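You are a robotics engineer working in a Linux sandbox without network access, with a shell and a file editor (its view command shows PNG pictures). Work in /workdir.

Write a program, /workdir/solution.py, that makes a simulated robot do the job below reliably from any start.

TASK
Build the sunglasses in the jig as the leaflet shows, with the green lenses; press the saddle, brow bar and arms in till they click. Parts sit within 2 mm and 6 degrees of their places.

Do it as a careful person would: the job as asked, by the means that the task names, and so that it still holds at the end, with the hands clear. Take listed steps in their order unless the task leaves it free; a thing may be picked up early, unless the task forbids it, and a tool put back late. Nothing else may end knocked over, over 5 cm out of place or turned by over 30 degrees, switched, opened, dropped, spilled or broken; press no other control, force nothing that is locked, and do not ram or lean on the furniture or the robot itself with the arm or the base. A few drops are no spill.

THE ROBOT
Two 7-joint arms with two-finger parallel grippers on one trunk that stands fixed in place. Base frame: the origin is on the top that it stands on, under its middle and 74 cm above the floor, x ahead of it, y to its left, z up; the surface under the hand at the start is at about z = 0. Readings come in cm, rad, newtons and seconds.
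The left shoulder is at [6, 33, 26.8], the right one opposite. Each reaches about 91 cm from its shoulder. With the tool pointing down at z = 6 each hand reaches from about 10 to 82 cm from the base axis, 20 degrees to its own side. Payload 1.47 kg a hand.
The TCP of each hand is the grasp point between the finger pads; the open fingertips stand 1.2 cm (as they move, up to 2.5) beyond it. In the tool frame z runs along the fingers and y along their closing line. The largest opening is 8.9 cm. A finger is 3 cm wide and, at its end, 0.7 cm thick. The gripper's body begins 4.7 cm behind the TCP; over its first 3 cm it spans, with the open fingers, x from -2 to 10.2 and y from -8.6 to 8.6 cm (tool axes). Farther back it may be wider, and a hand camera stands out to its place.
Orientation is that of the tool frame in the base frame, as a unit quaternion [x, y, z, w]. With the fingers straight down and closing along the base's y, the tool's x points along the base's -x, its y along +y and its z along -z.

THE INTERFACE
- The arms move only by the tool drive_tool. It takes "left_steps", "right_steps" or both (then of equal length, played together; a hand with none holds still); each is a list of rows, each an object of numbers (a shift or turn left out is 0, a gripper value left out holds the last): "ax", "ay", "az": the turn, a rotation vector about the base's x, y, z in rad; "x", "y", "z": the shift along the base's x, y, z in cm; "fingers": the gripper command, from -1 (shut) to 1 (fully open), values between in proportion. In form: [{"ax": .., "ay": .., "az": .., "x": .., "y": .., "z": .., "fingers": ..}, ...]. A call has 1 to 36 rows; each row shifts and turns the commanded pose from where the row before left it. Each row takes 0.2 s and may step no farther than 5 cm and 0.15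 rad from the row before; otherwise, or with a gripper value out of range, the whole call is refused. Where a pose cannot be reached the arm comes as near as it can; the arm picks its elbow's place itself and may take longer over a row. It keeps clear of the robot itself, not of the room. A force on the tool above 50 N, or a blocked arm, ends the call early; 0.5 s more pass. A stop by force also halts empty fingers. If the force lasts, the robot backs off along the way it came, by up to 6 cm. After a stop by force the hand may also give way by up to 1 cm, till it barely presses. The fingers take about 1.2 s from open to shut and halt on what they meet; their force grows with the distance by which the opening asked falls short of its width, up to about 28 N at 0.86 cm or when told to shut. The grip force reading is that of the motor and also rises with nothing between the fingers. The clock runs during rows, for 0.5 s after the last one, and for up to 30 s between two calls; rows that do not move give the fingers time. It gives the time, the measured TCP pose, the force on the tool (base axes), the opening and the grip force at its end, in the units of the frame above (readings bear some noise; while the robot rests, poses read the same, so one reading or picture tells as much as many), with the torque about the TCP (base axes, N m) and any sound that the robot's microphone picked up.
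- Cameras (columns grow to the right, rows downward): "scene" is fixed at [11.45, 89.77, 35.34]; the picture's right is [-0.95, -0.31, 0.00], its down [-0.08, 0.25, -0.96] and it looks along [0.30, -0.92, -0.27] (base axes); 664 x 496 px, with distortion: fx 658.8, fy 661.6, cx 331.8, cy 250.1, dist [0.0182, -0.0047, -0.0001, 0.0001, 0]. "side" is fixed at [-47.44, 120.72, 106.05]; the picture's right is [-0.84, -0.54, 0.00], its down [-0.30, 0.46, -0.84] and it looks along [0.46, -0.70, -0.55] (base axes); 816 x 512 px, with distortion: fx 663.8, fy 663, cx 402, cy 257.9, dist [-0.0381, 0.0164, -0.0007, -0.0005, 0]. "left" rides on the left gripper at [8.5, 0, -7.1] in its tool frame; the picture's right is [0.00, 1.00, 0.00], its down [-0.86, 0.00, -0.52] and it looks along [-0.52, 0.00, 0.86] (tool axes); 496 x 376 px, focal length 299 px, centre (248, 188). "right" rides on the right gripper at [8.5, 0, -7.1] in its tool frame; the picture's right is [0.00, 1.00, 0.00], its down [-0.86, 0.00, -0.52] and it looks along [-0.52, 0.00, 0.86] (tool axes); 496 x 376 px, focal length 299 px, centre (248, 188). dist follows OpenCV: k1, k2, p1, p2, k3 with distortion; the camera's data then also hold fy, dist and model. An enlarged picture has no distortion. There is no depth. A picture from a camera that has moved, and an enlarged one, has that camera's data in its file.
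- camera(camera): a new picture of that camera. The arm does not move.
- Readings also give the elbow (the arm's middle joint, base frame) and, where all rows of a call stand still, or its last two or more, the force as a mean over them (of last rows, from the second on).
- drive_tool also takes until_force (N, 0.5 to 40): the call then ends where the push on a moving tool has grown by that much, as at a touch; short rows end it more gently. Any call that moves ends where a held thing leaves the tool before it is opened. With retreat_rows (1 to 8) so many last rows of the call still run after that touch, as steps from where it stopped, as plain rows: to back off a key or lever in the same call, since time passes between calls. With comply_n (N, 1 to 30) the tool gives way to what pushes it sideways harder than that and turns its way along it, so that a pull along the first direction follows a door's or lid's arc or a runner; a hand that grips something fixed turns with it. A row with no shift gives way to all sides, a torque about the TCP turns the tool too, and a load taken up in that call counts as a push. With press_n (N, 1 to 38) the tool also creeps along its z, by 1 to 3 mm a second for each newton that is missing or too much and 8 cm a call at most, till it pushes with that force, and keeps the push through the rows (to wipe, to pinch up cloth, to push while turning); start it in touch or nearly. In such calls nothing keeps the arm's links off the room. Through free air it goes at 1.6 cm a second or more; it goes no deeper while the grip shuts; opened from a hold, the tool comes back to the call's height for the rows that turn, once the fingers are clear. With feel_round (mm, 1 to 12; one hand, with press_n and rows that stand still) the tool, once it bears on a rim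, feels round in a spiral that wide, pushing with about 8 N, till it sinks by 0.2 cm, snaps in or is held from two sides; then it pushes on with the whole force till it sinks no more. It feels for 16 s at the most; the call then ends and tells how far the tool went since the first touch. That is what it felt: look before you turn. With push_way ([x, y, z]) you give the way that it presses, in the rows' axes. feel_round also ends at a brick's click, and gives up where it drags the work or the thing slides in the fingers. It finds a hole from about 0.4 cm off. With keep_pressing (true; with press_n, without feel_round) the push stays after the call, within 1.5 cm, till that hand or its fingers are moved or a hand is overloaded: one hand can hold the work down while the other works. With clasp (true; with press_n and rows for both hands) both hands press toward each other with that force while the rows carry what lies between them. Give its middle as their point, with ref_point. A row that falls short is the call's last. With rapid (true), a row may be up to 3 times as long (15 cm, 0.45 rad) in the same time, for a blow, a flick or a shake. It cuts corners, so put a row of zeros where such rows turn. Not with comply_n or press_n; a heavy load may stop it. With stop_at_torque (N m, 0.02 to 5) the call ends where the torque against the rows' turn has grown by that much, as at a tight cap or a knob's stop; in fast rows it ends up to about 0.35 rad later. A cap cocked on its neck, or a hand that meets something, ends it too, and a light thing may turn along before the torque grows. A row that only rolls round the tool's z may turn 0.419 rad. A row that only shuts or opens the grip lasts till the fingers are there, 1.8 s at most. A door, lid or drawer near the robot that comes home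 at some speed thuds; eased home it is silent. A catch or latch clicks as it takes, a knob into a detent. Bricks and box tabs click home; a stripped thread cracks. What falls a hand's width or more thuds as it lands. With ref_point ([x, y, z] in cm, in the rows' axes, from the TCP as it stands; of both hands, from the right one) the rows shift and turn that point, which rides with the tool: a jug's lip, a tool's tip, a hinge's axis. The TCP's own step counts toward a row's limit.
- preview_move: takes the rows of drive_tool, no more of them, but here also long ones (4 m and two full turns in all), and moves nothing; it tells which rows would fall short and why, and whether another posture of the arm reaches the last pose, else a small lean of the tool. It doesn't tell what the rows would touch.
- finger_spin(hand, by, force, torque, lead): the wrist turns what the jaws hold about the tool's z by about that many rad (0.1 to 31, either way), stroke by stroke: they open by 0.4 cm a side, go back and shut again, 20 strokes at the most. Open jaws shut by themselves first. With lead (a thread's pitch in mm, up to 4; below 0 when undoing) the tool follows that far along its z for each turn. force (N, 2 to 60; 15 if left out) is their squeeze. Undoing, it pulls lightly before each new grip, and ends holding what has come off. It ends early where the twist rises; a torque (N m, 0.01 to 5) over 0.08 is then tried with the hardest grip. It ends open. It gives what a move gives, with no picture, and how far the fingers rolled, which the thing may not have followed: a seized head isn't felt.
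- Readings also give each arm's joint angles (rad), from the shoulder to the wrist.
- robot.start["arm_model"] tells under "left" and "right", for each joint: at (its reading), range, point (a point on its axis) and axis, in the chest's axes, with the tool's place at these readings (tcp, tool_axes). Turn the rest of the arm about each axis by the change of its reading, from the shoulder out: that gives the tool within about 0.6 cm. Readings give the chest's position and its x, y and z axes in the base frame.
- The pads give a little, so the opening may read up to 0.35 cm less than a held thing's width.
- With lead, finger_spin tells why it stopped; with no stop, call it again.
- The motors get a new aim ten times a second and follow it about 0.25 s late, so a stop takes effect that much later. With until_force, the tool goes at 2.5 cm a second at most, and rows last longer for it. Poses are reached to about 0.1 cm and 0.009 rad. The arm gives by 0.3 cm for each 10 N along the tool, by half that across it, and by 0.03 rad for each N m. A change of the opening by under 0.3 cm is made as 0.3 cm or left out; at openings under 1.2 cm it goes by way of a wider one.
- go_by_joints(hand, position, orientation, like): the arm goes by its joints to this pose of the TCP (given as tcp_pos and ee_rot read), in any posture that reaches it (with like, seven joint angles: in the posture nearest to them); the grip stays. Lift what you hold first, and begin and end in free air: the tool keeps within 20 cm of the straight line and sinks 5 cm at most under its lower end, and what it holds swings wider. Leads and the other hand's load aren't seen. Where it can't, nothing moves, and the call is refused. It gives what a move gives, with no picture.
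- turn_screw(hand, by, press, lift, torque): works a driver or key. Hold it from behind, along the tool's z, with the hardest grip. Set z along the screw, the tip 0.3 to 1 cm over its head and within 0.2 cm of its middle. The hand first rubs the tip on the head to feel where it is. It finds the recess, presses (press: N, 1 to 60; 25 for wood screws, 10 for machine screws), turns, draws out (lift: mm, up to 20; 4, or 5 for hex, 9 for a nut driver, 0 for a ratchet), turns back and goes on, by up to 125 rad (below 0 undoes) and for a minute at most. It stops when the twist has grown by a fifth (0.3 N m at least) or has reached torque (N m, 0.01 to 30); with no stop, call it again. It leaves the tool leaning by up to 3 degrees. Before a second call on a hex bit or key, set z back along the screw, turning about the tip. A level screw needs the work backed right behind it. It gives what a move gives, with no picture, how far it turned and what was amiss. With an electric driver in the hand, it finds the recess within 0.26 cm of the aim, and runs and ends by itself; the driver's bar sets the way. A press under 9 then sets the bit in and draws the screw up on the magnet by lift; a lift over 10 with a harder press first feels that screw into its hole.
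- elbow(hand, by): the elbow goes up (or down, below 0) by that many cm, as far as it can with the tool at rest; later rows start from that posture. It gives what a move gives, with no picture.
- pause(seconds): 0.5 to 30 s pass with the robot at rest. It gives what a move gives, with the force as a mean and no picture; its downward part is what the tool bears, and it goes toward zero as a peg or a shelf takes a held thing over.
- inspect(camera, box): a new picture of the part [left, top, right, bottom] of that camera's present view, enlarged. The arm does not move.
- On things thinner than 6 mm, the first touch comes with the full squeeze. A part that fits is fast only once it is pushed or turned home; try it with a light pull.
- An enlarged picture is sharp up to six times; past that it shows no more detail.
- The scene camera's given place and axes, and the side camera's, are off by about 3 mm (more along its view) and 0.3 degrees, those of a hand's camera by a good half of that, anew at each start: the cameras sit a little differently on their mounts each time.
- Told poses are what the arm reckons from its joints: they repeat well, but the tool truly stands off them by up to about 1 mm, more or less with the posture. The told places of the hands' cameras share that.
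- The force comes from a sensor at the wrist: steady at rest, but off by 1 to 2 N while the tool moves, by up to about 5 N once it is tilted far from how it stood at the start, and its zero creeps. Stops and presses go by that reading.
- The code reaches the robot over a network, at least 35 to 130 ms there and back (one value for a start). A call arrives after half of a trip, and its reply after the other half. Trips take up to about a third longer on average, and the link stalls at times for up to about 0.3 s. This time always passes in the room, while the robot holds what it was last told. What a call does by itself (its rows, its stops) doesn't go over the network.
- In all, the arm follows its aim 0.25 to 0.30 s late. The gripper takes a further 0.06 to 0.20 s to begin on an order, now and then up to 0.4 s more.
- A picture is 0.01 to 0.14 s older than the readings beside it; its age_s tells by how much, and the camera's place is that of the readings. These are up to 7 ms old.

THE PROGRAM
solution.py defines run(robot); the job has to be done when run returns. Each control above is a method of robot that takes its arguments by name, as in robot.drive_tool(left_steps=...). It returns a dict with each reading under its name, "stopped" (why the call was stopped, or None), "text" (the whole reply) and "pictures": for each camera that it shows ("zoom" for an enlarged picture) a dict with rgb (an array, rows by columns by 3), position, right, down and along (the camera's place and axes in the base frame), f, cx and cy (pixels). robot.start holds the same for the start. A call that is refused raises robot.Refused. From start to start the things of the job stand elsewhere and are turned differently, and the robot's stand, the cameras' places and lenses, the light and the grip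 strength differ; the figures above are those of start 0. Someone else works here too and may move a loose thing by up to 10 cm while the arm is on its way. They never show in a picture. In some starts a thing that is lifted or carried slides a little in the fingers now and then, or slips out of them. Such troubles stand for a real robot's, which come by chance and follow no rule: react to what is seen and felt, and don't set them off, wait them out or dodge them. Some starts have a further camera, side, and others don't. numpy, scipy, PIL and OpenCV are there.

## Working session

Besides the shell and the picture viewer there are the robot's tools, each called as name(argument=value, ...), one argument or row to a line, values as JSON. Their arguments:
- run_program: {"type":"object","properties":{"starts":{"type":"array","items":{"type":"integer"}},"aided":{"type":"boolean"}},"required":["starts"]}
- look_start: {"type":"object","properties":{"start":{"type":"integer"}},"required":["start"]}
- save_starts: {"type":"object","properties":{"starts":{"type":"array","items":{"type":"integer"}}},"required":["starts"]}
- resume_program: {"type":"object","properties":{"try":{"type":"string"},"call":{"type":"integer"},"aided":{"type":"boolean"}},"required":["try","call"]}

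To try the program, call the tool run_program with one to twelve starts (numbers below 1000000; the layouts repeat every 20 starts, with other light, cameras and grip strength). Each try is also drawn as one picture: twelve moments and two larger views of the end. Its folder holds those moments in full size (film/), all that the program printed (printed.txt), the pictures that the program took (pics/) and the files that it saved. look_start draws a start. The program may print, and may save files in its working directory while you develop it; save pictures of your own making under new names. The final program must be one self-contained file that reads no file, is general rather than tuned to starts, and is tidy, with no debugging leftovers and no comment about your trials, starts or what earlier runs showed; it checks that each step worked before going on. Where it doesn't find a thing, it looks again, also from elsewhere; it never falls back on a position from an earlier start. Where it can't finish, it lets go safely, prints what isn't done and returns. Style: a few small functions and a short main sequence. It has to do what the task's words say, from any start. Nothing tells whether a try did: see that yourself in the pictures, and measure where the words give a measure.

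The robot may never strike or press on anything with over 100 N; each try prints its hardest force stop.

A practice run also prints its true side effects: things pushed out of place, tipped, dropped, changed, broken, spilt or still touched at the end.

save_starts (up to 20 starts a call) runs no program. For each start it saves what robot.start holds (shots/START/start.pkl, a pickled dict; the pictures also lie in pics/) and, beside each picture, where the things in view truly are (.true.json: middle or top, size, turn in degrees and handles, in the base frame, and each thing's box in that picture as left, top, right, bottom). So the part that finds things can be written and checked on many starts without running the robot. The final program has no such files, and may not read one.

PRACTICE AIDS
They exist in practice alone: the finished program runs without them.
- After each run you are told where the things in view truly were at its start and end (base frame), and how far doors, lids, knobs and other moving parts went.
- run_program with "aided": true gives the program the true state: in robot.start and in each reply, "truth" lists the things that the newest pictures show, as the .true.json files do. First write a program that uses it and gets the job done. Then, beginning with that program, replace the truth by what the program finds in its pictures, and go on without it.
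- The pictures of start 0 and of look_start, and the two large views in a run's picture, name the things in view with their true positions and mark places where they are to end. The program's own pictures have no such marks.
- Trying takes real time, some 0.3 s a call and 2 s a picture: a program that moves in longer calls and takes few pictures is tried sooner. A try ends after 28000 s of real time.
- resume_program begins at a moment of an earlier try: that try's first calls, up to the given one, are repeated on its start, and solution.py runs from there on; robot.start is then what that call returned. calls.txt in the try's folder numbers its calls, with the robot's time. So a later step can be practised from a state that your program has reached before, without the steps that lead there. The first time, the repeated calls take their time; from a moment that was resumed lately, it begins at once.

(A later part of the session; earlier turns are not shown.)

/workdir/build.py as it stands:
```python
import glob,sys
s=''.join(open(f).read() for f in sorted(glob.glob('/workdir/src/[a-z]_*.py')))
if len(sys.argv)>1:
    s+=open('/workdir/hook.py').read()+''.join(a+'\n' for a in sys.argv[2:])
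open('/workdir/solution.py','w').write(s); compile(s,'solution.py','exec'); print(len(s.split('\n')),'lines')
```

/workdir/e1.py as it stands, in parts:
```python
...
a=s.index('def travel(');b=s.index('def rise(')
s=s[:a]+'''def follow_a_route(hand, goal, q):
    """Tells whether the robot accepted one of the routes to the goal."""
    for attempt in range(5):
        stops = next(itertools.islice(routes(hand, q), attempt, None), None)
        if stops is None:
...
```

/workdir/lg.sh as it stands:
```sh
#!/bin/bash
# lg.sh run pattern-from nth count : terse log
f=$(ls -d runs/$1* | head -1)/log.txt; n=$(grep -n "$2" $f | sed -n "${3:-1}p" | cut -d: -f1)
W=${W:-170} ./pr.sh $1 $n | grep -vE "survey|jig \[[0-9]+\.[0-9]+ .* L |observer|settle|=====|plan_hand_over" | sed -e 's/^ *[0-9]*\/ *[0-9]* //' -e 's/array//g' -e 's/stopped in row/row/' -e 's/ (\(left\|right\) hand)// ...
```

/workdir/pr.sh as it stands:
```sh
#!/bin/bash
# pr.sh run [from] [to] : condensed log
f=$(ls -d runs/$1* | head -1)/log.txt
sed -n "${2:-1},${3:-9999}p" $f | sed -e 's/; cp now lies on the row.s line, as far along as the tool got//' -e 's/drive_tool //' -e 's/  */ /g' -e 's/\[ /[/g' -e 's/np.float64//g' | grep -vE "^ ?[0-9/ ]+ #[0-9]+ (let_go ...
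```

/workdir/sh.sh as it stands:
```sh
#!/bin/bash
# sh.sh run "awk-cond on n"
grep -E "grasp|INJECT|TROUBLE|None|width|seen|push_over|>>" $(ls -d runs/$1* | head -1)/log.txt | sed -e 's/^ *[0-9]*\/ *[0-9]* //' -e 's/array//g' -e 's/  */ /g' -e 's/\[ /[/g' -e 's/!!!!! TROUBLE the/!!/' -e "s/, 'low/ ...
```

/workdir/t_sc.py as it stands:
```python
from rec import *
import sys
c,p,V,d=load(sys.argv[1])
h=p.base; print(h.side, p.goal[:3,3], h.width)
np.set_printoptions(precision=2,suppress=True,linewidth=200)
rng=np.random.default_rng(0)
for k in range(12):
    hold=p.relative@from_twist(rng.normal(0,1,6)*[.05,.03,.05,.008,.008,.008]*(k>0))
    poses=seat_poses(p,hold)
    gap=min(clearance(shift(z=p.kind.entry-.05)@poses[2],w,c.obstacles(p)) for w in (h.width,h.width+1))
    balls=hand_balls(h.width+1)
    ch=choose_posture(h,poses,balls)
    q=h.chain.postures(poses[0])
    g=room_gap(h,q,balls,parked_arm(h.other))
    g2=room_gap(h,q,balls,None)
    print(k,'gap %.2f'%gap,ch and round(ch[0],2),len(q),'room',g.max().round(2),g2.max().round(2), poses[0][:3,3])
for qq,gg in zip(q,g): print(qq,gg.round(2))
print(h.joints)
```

run_program(
  starts=[303,306,209,213],
)

```text
start 303: the program ran to its end; ended at 852 s after 569 calls; force stops 0; side effects: none; picture: runs/065_start303/film.png
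truly, at the start (base frame, cm): frame front middle [39.7, 24.9, 1.9], turned -172.0 degrees; green lens middle [26.6, -8.3, 3.4], turned -86.0 degrees; green lens middle [38.2, -7.4, 3.4], turned -86.0 degrees; nose saddle middle [31.3, 37.2, 1.5], turned -5.0 degrees; brow bar middle [37.0, 38.5, 2.9], turned -83.0 degrees; temple arm middle [36.1, -17.8, 3.2], turned -86.0 degrees; temple arm middle [36.6, -23.9, 3.2], turned -86.0 degrees; yellow lens middle [44.0, -7.0, 3.4], turned -86.0 degrees; left sunglasses parts board middle [36.5, 38.5, 2.1], turned -83.0 degrees; yellow lens middle [32.4, -7.8, 3.4], turned -86.0 degrees; right sunglasses parts board middle [36.1, -15.8, 2.1], turned -86.0 degrees; sunglasses leaflet middle [62.7, 9.7, 13.3], turned -88.0 degrees; frame jig middle [35.9, 10.5, 2.9], turned -90.0 degrees
truly, at the end (base frame, cm): frame front middle [30.5, 10.5, 3.7], turned -90.0 degrees; green lens middle [29.9, 14.0, 4.1], turned 90.0 degrees; green lens middle [29.9, 7.1, 4.1], turned -90.0 degrees; nose saddle middle [30.2, 10.5, 4.2], turned -89.0 degrees; brow bar middle [29.9, 10.5, 5.9], turned -90.0 degrees; temple arm middle [37.2, 17.4, 5.2], turned -90.0 degrees; temple arm middle [37.2, 3.7, 5.2], turned -90.0 degrees; yellow lens middle [32.4, -7.8, 3.4], turned -85.0 degrees; right sunglasses parts board middle [36.0, -15.8, 2.1], turned -85.0 degrees; yellow lens middle [43.9, -6.9, 3.4], turned -85.0 degrees; left sunglasses parts board middle [36.5, 38.5, 2.1], turned -83.0 degrees; frame jig middle [35.9, 10.5, 2.9], turned -90.0 degrees
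Trouble: injected drop of frame front
Trouble: injected drop of brow bar
Trouble: injected drop of temple arm
Trouble: the temple arm slipped out of the fingers
Trouble: injected drop of temple arm
END [1, 1, 1, 1, 1, 1, 1] 569 calls 4 clicks

start 306: the program ran to its end; ended at 789 s after 526 calls; force stops 0; side effects: none; picture: runs/065_start306/film.png
truly, at the start (base frame, cm): frame front middle [30.9, 39.1, 3.1], turned -87.0 degrees; green lens middle [26.2, -6.6, 3.4], turned -103.0 degrees; green lens middle [37.6, -9.1, 3.4], turned -103.0 degrees; nose saddle middle [49.1, 33.5, 1.5], turned 99.0 degrees; brow bar middle [38.3, 39.5, 2.9], turned -87.0 degrees; temple arm middle [32.5, -18.4, 3.2], turned -103.0 degrees; temple arm middle [31.2, -24.4, 3.2], turned -103.0 degrees; yellow lens middle [43.2, -10.3, 3.4], turned -103.0 degrees; yellow lens middle [31.9, -7.8, 3.4], turned -103.0 degrees; right sunglasses parts board middle [33.1, -16.5, 2.1], turned -103.0 degrees; left sunglasses parts board middle [37.8, 39.5, 2.1], turned -87.0 degrees; frame jig middle [35.9, 10.5, 2.9], turned -90.0 degrees; sunglasses leaflet middle [62.9, 15.2, 13.3], turned -91.0 degrees
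truly, at the end (base frame, cm): frame front middle [30.5, 10.5, 3.7], turned -90.0 degrees; green lens middle [29.9, 13.9, 4.1], turned 90.0 degrees; green lens middle [29.9, 7.1, 4.1], turned -90.0 degrees; nose saddle middle [30.2, 10.5, 4.2], turned -89.0 degrees; brow bar middle [29.9, 10.5, 5.9], turned 90.0 degrees; temple arm middle [37.2, 17.3, 5.2], turned -90.0 degrees; temple arm middle [37.2, 3.7, 5.2], turned -90.0 degrees; yellow lens middle [31.8, -7.9, 3.4], turned -102.0 degrees; right sunglasses parts board middle [33.0, -16.5, 2.1], turned -102.0 degrees; yellow lens middle [43.1, -10.3, 3.4], turned -102.0 degrees; left sunglasses parts board middle [37.8, 39.5, 2.1], turned -87.0 degrees; frame jig middle [35.9, 10.5, 2.9], turned -90.0 degrees
Trouble: injected drop of frame front
Trouble: injected drop of brow bar
Trouble: injected drop of temple arm
Trouble: injected drop of temple arm
END [1, 1, 1, 1, 1, 1, 1] 526 calls 4 clicks

start 209: the program ran to its end; ended at 831 s after 555 calls; force stops 0; side effects: none; picture: runs/065_start209/film.png
truly, at the start (base frame, cm): frame front middle [24.3, 29.0, 3.1], turned -93.0 degrees; green lens middle [20.0, -16.5, 3.4], turned -92.0 degrees; green lens middle [31.6, -17.0, 3.4], turned -92.0 degrees; nose saddle middle [40.3, 35.1, 1.5], turned 106.0 degrees; brow bar middle [31.7, 28.6, 2.9], turned -93.0 degrees; temple arm middle [28.3, -27.0, 3.2], turned -92.0 degrees; temple arm middle [28.1, -33.2, 3.2], turned -92.0 degrees; yellow lens middle [37.4, -17.2, 3.4], turned -92.0 degrees; sunglasses leaflet middle [58.5, 2.1, 13.3], turned -90.0 degrees; yellow lens middle [25.8, -16.8, 3.4], turned -92.0 degrees; frame jig middle [30.9, 0.5, 2.9], turned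 -90.0 degrees; left sunglasses parts board middle [31.2, 28.7, 2.1], turned -93.0 degrees; right sunglasses parts board middle [28.5, -25.0, 2.1], turned -92.0 degrees
truly, at the end (base frame, cm): frame front middle [25.4, 0.5, 3.7], turned -90.0 degrees; green lens middle [24.9, 3.9, 4.1], turned 90.0 degrees; green lens middle [24.9, -2.9, 4.1], turned -90.0 degrees; nose saddle middle [25.1, 0.5, 4.2], turned -88.0 degrees; brow bar middle [24.9, 0.5, 5.9], turned -90.0 degrees; temple arm middle [32.1, 7.3, 5.2], turned -90.0 degrees; temple arm middle [32.1, -6.2, 5.2], turned -89.0 degrees; yellow lens middle [25.8, -16.8, 3.4], turned -92.0 degrees; yellow lens middle [37.2, -17.2, 3.4], turned -92.0 degrees; right sunglasses parts board middle [28.5, -25.0, 2.1], turned -92.0 degrees; left sunglasses parts board middle [31.1, 28.7, 2.1], turned -92.0 degrees
Trouble: injected drop of frame front
Trouble: the green lens could not be gripped in a way that suits its seat
Trouble: injected drop of brow bar
Trouble: injected drop of temple arm
Trouble: injected drop of temple arm
END [1, 1, 1, 1, 1, 1, 1] 555 calls 4 clicks

start 213: the program ran to its end; ended at 811 s after 527 calls; force stops 0; side effects: none; picture: runs/065_start213/film.png
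truly, at the start (base frame, cm): frame front middle [44.4, 20.4, 3.1], turned -67.0 degrees; green lens middle [23.2, -18.5, 3.4], turned -92.0 degrees; green lens middle [34.8, -18.8, 3.4], turned -92.0 degrees; nose saddle middle [28.4, 23.7, 1.5], turned -18.0 degrees; brow bar middle [35.7, 30.5, 2.9], turned -94.0 degrees; temple arm middle [31.6, -28.9, 3.2], turned -92.0 degrees; temple arm middle [31.4, -35.1, 3.2], turned -92.0 degrees; yellow lens middle [40.6, -19.0, 3.4], turned -92.0 degrees; yellow lens middle [29.0, -18.7, 3.4], turned -92.0 degrees; left sunglasses parts board middle [35.2, 30.6, 2.1], turned -94.0 degrees; frame jig middle [35.9, 0.5, 2.9], turned -90.0 degrees; sunglasses leaflet middle [62.3, -2.0, 13.3], turned -90.0 degrees; right sunglasses parts board middle [31.8, -26.9, 2.1], turned -92.0 degrees
truly, at the end (base frame, cm): frame front middle [30.5, 0.5, 3.7], turned -90.0 degrees; green lens middle [30.0, 3.9, 4.1], turned 90.0 degrees; green lens middle [29.9, -3.0, 4.1], turned -90.0 degrees; nose saddle middle [30.2, 0.5, 4.2], turned -90.0 degrees; brow bar middle [29.9, 0.5, 5.9], turned 90.0 degrees; temple arm middle [37.2, 7.3, 5.2], turned -90.0 degrees; temple arm middle [37.2, -6.4, 5.2], turned -90.0 degrees; yellow lens middle [28.9, -18.7, 3.4], turned -91.0 degrees; yellow lens middle [40.5, -19.0, 3.4], turned -91.0 degrees; right sunglasses parts board middle [31.7, -27.0, 2.1], turned -91.0 degrees; left sunglasses parts board middle [34.9, 30.6, 2.1], turned -93.0 degrees
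Trouble: injected drop of frame front
Trouble: injected drop of brow bar
Trouble: the brow bar could not be gripped in a way that suits its seat
Trouble: the brow bar slipped out of the fingers
Trouble: injected drop of temple arm
Trouble: injected drop of temple arm
END [1, 1, 1, 1, 1, 1, 1] 527 calls 4 clicks
```

```bash
cd /workdir && ./sh.sh 065_start209 | head -40; ./sh.sh 065_start213 | grep -A22 "injected drop of brow"; ./sh.sh 065_start303 | grep -B8 -A3 "slipped"
```

```text
#30 seen d002_front [0.0, 0.55] (([24.27, 28.97, 3.14]) low 1.23', '')
#36 seen d004_saddle [0.0, 0.78] (([40.36, 35.02, 1.56]) low 1.25', '')
#40 seen d005_front [0.62] (([24.28, 28.97, 3.14]) low 1.24
#40 left grasp 21 w2.35 open 3.75 tilt 25 
#46 width 2.4
#50 INJECT drop at [26.86 5.89 10.64]
#62 seen d008_front [0.0, 0.62] (([29.12, 4.35, 1.96]) low 1.42', '')
#62 left grasp 29 w2.35 open 3.05 tilt 45 
#68 width 2.4
#82 >> uf3 row 4: FORCE [22.93 0.49 6.63] [-0.1 -0.9 -0.1]
#96 seen d014_lens [0.77] (([31.56, -16.95, 3.38]) low 1.49
#96 right grasp 1 w0.22 open 1.62 tilt 0 
#102 width 0.19
#109 None
#113 >> uf3 row 18: FORCE [16. 3.94 6.05] [-0.1 -0.2 0.9]
#116 !! green lens could not be gripped in a way that suits its seat
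#124 seen d017_lens [0.04, 0.83] (([14.02, 5.22, 0.09]) low -0.06
#124 left grasp 27 w4.96 open 5.66 tilt 29 
#137 width 4.83
#139 ('grasp 1 w0.22'
#145 seen d019_lens [0.78] (([35. , 2.48, 14.68]) low 13.63
#148 seen d020_lens [0.76] (([35.02, 2.47, 14.69]) low 13.62
#150 width 0.19
#166 >> uf3 row 10: FORCE [24.95 -2.94 7.87] [-0.1 0.1 0. ]
#187 seen d025_lens [0.74] (([19.9 , -16.52, 3.38]) low 1.48
#187 left grasp 1 w0.22 open 1.62 tilt 1 
#197 width 0.19
#213 >> uf3 row 13: FORCE [24.92 3.91 6.71] [-0.3 -0.2 0.7]
#226 seen d031_saddle [0.83] (([40.36, 35. , 1.57]) low 1.25
#226 left grasp 0 w1.02 open 2.42 tilt 17 
#232 width 0.97
#247 >> uf3 row 4: FORCE [27.52 0.49 7.19] [-1.2 0.7 1.5]
#260 >> uf3 row 4: FORCE [27.48 0.47 6.96] [-0.9 0.7 2.4]
#282 >> drive_tool {} heard: snap [23.45 0.28 8.14] [-1.9 -0.2 24.6]
#292 seen d039_bar [0.56] (([31.61, 28.6 , 2.88]) low 1.76
#292 left grasp 1 w0.70 open 2.10 tilt 3 
#298 width 0.73
#301 INJECT drop at [31.25 25.8 9.73]
#313 seen d042_bar [0.0, 0.68] (([35.16, 24.71, 1.56]) low 1.19', '')
#313 left grasp 15 w1.16 open 2.56 tilt 4 
#333 width 0.44
#336 INJECT drop at [38.92 -2.25 9.82]
#337 >> drive_tool {} heard: thud [36.8 -2.38 12.41] [0.2 0.1 0.1]
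#348 seen d047_arm [0.0, 0.73] (([37.75, -1.29, 1.28]) low -0.03', '')
#348 right grasp -1 w0.56 open 1.96 tilt 0 
#354 width 0.53
#356 ('grasp 9 w0.44'
#358 >> go_by_joints {} heard: thud | stopped: the held thing left the tool [34.39 -5.33 14.23] [0.4 0. -1.2]
#358 !! temple arm slipped out of the fingers
#368 seen d050_arm [0.0, 0.24] NONE
#374 seen d052_arm [0.0, 0.31] NONE
#378 seen d053_arm [0.0, 0.3] NONE
```

```bash
cd /workdir && W=250 ./lg.sh 065_start209 "===== green lens" 1 16; ls runs/065_start209/r01[3-7].pkl; python t_sc.py runs/065_start209/r016.pkl | head -14;  ./sh.sh 065_start213 | grep -A22 "seen.*_bar" | head -50
```

```text
#96 seen d014_lens [0.77] (([31.56, -16.95, 3.38]), 'low 1.49', ([0. , -0.06, -0.01, -0.11, 0.09, -0.09]))
#96 right grasp 1 w0.22 open 1.62 tilt 0 
#100 coverage 0.85 d015_ready
#102 width 0.19
#109 meas d016_lens [0.72] moved [1.2 -0.07 -0.79 -0.05 -39.05 0.06] vs seat [1.18 -0.14 5.37 -0.34 -39.12 -0.25] jig [-0.01 0.04 -0.03 0.15] 0.67/17 0.72/321 | 0.64/165 0.64/121
#109 hand_over green lens
#109 None
#109 put_down green lens
#113 >> uf3 row 18: FORCE [16. 3.94 6.05] [-0.1 -0.2 0.9]
#116 !! the green lens could not be gripped in a way that suits its seat
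#124 seen d017_lens [0.04, 0.83] (([14.02, 5.22, 0.09]), 'low -0.06', ([-0.31, 0.17, -0.53, -85.78, 29.12, 32.52]))
#124 left grasp 27 w4.96 open 5.66 tilt 29 
#128 coverage 1.00 d018_ready
#137 width 4.83
#139 hand_over green lens
#139 ('grasp 1 w0.22', ([35. , 2.95, 17.41]), ([-0. , -0.87, -0.5 ]), ([-0. , 0.87, -0.5 ]))
runs/065_start209/r013.pkl
runs/065_start209/r014.pkl
runs/065_start209/r016.pkl
runs/065_start209/r017.pkl
right [24.83 -2.88  2.21] 0.19
0 gap 0.50 0.0 37 room 12.24 12.24 [24.81 -2.81 12.84]
1 gap 0.50 0.0 37 room 12.1 12.1 [24.74 -2.77 12.88]
2 gap 0.50 0.0 37 room 12.22 12.22 [24.79 -2.94 12.91]
3 gap 0.50 0.0 37 room 12.34 12.34 [24.83 -2.81 12.85]
4 gap 0.50 0.0 37 room 12.16 12.16 [24.77 -2.78 12.88]
5 gap 0.50 0.0 37 room 12.3 12.3 [24.84 -2.85 12.85]
6 gap 0.50 0.0 37 room 12.38 12.38 [24.87 -2.89 12.8 ]
7 gap 0.46 0.06 37 room 12.16 12.16 [24.78 -2.69 12.83]
8 gap 0.47 0.03 37 room 12.07 12.07 [24.73 -2.72 12.82]
9 gap 0.50 0.0 37 room 12.31 12.31 [24.82 -2.92 12.82]
10 gap 0.50 0.0 37 room 12.21 12.21 [24.83 -2.82 12.76]
11 gap 0.48 0.08 37 room 11.98 11.98 [24.69 -2.73 12.81]
[ 1.93 -0.37 -0.91  2.59 -0.43  0.83  2.93] 8.68
#233 seen d033_bar [0.56] (([35.4 , 30.58, 2.79]) low 1.62
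#233 left grasp 0 w0.70 open 2.10 tilt 5 
#239 width 0.71
#242 INJECT drop at [34.13 30.32 9.58]
#254 seen d036_bar [0.0, 0.63] (([33.58, 30.41, 1.51]) low 1.14', '')
#254 left grasp -1 w1.03 open 2.43 tilt 20 
#260 width 1.03
#262 None
#268 !! brow bar could not be gripped in a way that suits its seat
#276 seen d038_bar [0.71] (([20.97, -0.77, 0.4 ]) low -0.03
#276 left grasp 21 w1.16 open 2.56 tilt 5 
#282 >> uf4 row 7: FORCE [21.7 3.62 2.62] [0. 0.4 0.8]
#283 width 1.24
#285 >> drive_tool {} stopped in row 5: the held thing left the tool [21.7 3.65 10.93] [0.1 0.5 0.2]
#285 !! brow bar slipped out of the fingers
#295 seen d041_bar [0.0, 0.61] (([23.17, -0.58, 0.31]) low -0.06', '')
#295 right grasp 14 w1.16 open 2.56 tilt 3 
#300 >> uf4 row 7: FORCE [21.61 -4.68 2.57] [0.2 0.4 0.7]
#301 width 1.2
#303 ('grasp 0 w0.70'
#309 seen d043_bar [0.8] (([35.04, -1.68, 14.34]) low 13.59
#312 seen d044_bar [0.81] (([35.02, -1.68, 14.33]) low 13.57
#314 width 0.71
#334 >> uf3 row 5: FORCE [29.95 0.67 8.78] [-0.1 0.2 -0.3]
#358 >> drive_tool {} heard: snap [28.61 0.53 8.82] [-0.7 0.8 9.1]
#370 seen d049_arm [0.71] (([31.36, -35.06, 3.14]) low 1.74
#370 right grasp 7 w0.44 open 1.84 tilt 30 
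#376 width 0.44
#380 INJECT drop at [38.51 -8.38 9.99]
#381 >> drive_tool {} heard: thud [36.41 -8.32 12.72] [0.5 0.3 0.4]
#392 seen d052_arm [0.0, 0.72] (([37.68, -6.79, 1.62]) low 1.34', '')
#392 right grasp -1 w0.71 open 2.11 tilt 20 
#397 >> uf4 row 7: FORCE [42.5 -4.34 4.24] [0.3 0.2 1.2]
#398 width 0.71
#400 ('grasp 0 w0.44'
#406 seen d054_arm [0.73] (([30.74, -3.32, 18.79]) low 13.46
#409 seen d055_arm [0.77] (([30.74, -3.32, 18.81]) low 13.47
#411 width 0.44
#428 >> uf3 row 5: FORCE [32.1 -6.28 8.6 ] [-0.5 0.4 -0.2]
#451 >> drive_tool {} heard: snap [32.04 -7.54 8.77] [-1.8 -0.6 13.4]
#461 seen d060_arm [0.67] (([31.52, -28.98, 3.17]) low 1.77
#461 right grasp 7 w0.44 open 1.84 tilt 30 
#467 width 0.44
#471 INJECT drop at [38.7 -3.84 10.57]
```

```bash
cd /workdir && python build.py && python - <<'E'
import ast,re,collections
s=open('solution.py').read(); t=ast.parse(s)
defs=[n.name for n in ast.walk(t) if isinstance(n,(ast.FunctionDef,ast.ClassDef))]
defs+= [x.id for n in t.body if isinstance(n,ast.Assign) for tg in n.targets for x in ast.walk(tg) if isinstance(x,ast.Name)]
attrs={n.attr for n in ast.walk(t) if isinstance(n,ast.Attribute) and isinstance(n.ctx,ast.Store)}
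loads=collections.Counter([n.id for n in ast.walk(t) if isinstance(n,ast.Name) and isinstance(n.ctx,ast.Load)]+[n.attr for n in ast.walk(t) if isinstance(n,ast.Attribute) and isinstance(n.ctx,ast.Load)])
print('unused',[d for d in defs+list(attrs) if not loads[d]])
for f in ast.walk(t):
    if isinstance(f,ast.FunctionDef):
        st={n.id for n in ast.walk(f) if isinstance(n,ast.Name) and isinstance(n.ctx,ast.Store)}|{a.arg for a in f.args.args}
        ld={n.id for n in ast.walk(f) if isinstance(n,ast.Name) and isinstance(n.ctx,ast.Load)}
        if st-ld-{'_','self'}: print(f.name,st-ld-{'_','self'})
        if f.end_lineno-f.lineno>32: print('long',f.name,f.end_lineno-f.lineno)
L=s.split('\n'); print(collections.Counter(min(len(l)//10*10,150) for l in L if len(l)>120))
for i,l in enumerate(L):
    if len(l)>132: print(i+1,len(l),l.strip()[:90])
print(re.findall(r'open\(|pickle|truth|/workdir',s))
E
```

```text
1842 lines
unused ['run', '__init__', '__init__', '__init__', '__init__', '__init__', '__init__', '__init__', '__init__', '__init__']
long match_silhouettes 37
long plan_pick 34
Counter({120: 41, 130: 18, 140: 3})
234 135 prisms = [Prism(face, -0.345, -0.13, 0.03), Prism(face, 0.13, 0.345, 0.03), Prism(mirrored
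245 135 (0.69, 0), (1.0, 0.04), (1.79, 0.36), (1.97, 0.58), (2.1, 0.85), (2.43, 2.05), (2.48, 2.35
276 142 for half, end, corner, inner, outer in (1.5, tip - 0.1, 0.3, 0, 0.1), (1.6, tip, 0.35, 0.1
287 139 return knuckles + links + [Prism([(-2.1, -4.7), (2.6, -4.7), (3.8, -15), (-3.8, -15)], -5.
561 133 (0.85 * bend + 0.15 * wrist + 5 * outward[:, 3], 5.5), (0.6 * bend + 0.4 * wrist, 5), (0.4
846 139 options.append([between(share, 0.8 * rng.random()) + rng.normal(0, 0.1 + k / 1200, 7) for 
964 137 mask |= view.covered([cell.jig], 6) & ~view.covered([Body(JIG_TOP, cell.jig.T)], 0) | view
969 133 """The pixels over the table that show the part's colour, and no other known thing. On the
1016 134 patches.append((view, scale, border, cv2.distanceTransform(1 - (mask | explained(cell, vie
1028 133 centre = np.linalg.solve(sum(across) + 0.01 * np.eye(3), sum(M @ view.T[:3, 3] for M, view
1034 134 moves = rng.normal(0, step, (1000 // count, 1, 6)) * np.r_[[0.4 * shape.radius] * 3, 0.6 *
1115 147 grasps("x", 1.02, (0, (0, 0.59, 0.15), 55), (0.3, (0, 0.57, 0.15), 45, 0.7), (0.5, (0, 0.5
1284 147 return all(clearance(shift(*way * share + [0, 0, z]) @ tool, width, obstacles, 0.1) > 0 fo
1550 139 areas = sorted((body.T[:3, 3] for body in (cell.left_board, cell.jig, cell.right_board)), 
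1593 134 body, built = Body(part.shape, part.T, part.leeway / 2), [other for other in cell.parts if
['open(', 'open(', 'open(']
```

```bash
cd /workdir && awk 'length>126 {print FILENAME":"FNR": "$0}' src/*.py
```

```text
src/b_parts.py:34:     prisms = [Prism(face, -0.345, -0.13, 0.03), Prism(face, 0.13, 0.345, 0.03), Prism(mirrored(notch + groove + outside), -0.13, 0.13)]
src/b_parts.py:44:     outline = [(-2.32, 3.79), (-2.48, 3.63), (-2.47, 2.95), (-2.34, 2.0), (-1.77, 0.57), (-1.56, 0.37), (-0.91, 0.07), (-0.56, 0),
src/b_parts.py:45:                (0.69, 0), (1.0, 0.04), (1.79, 0.36), (1.97, 0.58), (2.1, 0.85), (2.43, 2.05), (2.48, 2.35), (2.48, 3.63), (2.32, 3.79)]
src/b_parts.py:76:         for half, end, corner, inner, outer in (1.5, tip - 0.1, 0.3, 0, 0.1), (1.6, tip, 0.35, 0.1, 0.65), (0.85, tip - 0.8, 0.6, 0.65, 1.32):
src/b_parts.py:77:             rounded = [(half, tip - 3.9), (half, end - corner), (half - 0.3 * corner, end - 0.3 * corner), (half - corner, end)]
src/b_parts.py:87:     return knuckles + links + [Prism([(-2.1, -4.7), (2.6, -4.7), (3.8, -15), (-3.8, -15)], -5.3, 5.3), box(-6, -3.5, -1.7, 1.7, -12.5, -8)]
src/b_parts.py:99: JIG, FRONT, LENS, SADDLE, BROW, TEMPLE = jig_shape(), front_shape(), lens_shape(), saddle_shape(), brow_shape(), temple_shape()
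src/d_arm.py:53:                           for swing in (-1.2, -0.8, -0.4, 0, 0.4, 0.8, 1.2) for lean in (-0.7, 0.3) for roll in (-1.2, 0, 1.2)])
src/d_arm.py:67:                  (0.85 * bend + 0.15 * wrist + 5 * outward[:, 3], 5.5), (0.6 * bend + 0.4 * wrist, 5), (0.4 * bend + 0.6 * wrist, 5),
src/e_hand.py:146:     """The tool pose whose camera sees the target along this heading and pitch, lift degrees off its axis, away from the fingers."""
src/f_route.py:52:     return (np.concatenate([centres, centres[:, 9:] - [0, 0, sink]], 1), np.r_[radii, radii[9:]]) if sink else (centres, radii)
src/f_route.py:132:     options += [[between(share, lift) for share in shares] for shares in ([0.5], [0.3, 0.7], [0, 1]) for lift in (0, 0.3, 0.7)]
src/f_route.py:134:         options.append([between(share, 0.8 * rng.random()) + rng.normal(0, 0.1 + k / 1200, 7) for share in np.sort(rng.random(1 + k % 3))])
src/f_route.py:196:     """Go where the hand's camera sees the points freely, as nearly as may be along one of the headings; returns the heading."""
src/g_find.py:39:         mask |= view.covered([cell.jig], 6) & ~view.covered([Body(JIG_TOP, cell.jig.T)], 0) | view.covered([Body(JIG_POSTS, cell.jig.T)])
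src/g_find.py:44:     """The pixels over the table that show the part's colour, and no other known thing. On the grey jig, black is what stands out."""
src/g_find.py:49:         mask &= ~view.covered([cell.jig]) | (cv2.morphologyEx(darker.astype(np.uint8), cv2.MORPH_OPEN, disc(0.11 * scale)) > 0)
src/g_find.py:91:         patches.append((view, scale, border, cv2.distanceTransform(1 - (mask | explained(cell, view, part)), cv2.DIST_L2, 3) / scale))
src/g_find.py:103:     centre = np.linalg.solve(sum(across) + 0.01 * np.eye(3), sum(M @ view.T[:3, 3] for M, view in zip(across, views)) + 0.01 * place)
src/g_find.py:109:         moves = rng.normal(0, step, (1000 // count, 1, 6)) * np.r_[[0.4 * shape.radius] * 3, 0.6 * shape.radius / (shape.sweep + 0.3)]
src/h_grasp.py:17:     """The tool pose for pressing on a part's top with one fingertip, or its corner, at a slant that keeps it from folding in."""
src/h_grasp.py:42:     grasps("x", 1.02, (0, (0, 0.59, 0.15), 55), (0.3, (0, 0.57, 0.15), 45, 0.7), (0.5, (0, 0.5, -0.05), 30, 1.35), (0.8, (0, 0.45, -0.3), 10, 1.6),
src/h_grasp.py:55:     grasps("y", 0.44, (0, (1.2, 0, 0.15), 0), (0.2, (0.3, 0, 0.12), -33, 1.35), (0.9, (1.2, 0, 0.6), 0), (0.2, (3.1, 0, 0.3), 30),
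src/h_grasp.py:91:         """How far the part stands beside and above its seat (cm), or a place lifted from it, and how far it is turned (degrees)."""
src/h_grasp.py:211:         return all(clearance(shift(*way * share + [0, 0, z]) @ tool, width, obstacles, 0.1) > 0 for share, z in ((0.5, 0.25), (1, 0.25), (1, 1.5)))
src/h_grasp.py:226:         return choice and (choice[0] + (onward(hand, part, grasp) if onward else 0) - 6 * (gap - 0.3), (hand, grasp, opening, way))
src/i_look.py:15:         self.lenses = [Part("green lens", LENS_KIND, turn("z", angle) @ shift(3.425, 0, 0.39), self.front) for angle in (0, 180)]
src/i_look.py:18:         self.temples = [Part("temple arm", TEMPLE_KIND, shift(6.85 * s, 0.875, 3.79) @ turn("z", 90), self.front) for s in SIDES]
src/i_look.py:50:     left, right = (find_plate(views, shift(z=1.2), (25, 25), (x - 16, x + 17), ys) for ys in ((y + 18, y + 46), (y - 46, y - 18)))
src/i_look.py:116:     """The part's pose in the pictures, from one of the guesses or in any orientation near the place; None if it is not there."""
src/i_look.py:155:     """Places that show the part's colour and the headings along which they do, from all sides, beginning where it was last."""
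src/i_look.py:157:     areas = sorted((body.T[:3, 3] for body in (cell.left_board, cell.jig, cell.right_board)), key=lambda area: np.linalg.norm(area - last))
src/i_look.py:165:                 fresh = [place for place in places if all(np.linalg.norm(place - other) > 2.5 for other in tried[heading])][:2]
src/i_look.py:200:     body, built = Body(part.shape, part.T, part.leeway / 2), [other for other in cell.parts if other.done and other is not cell.front]
```

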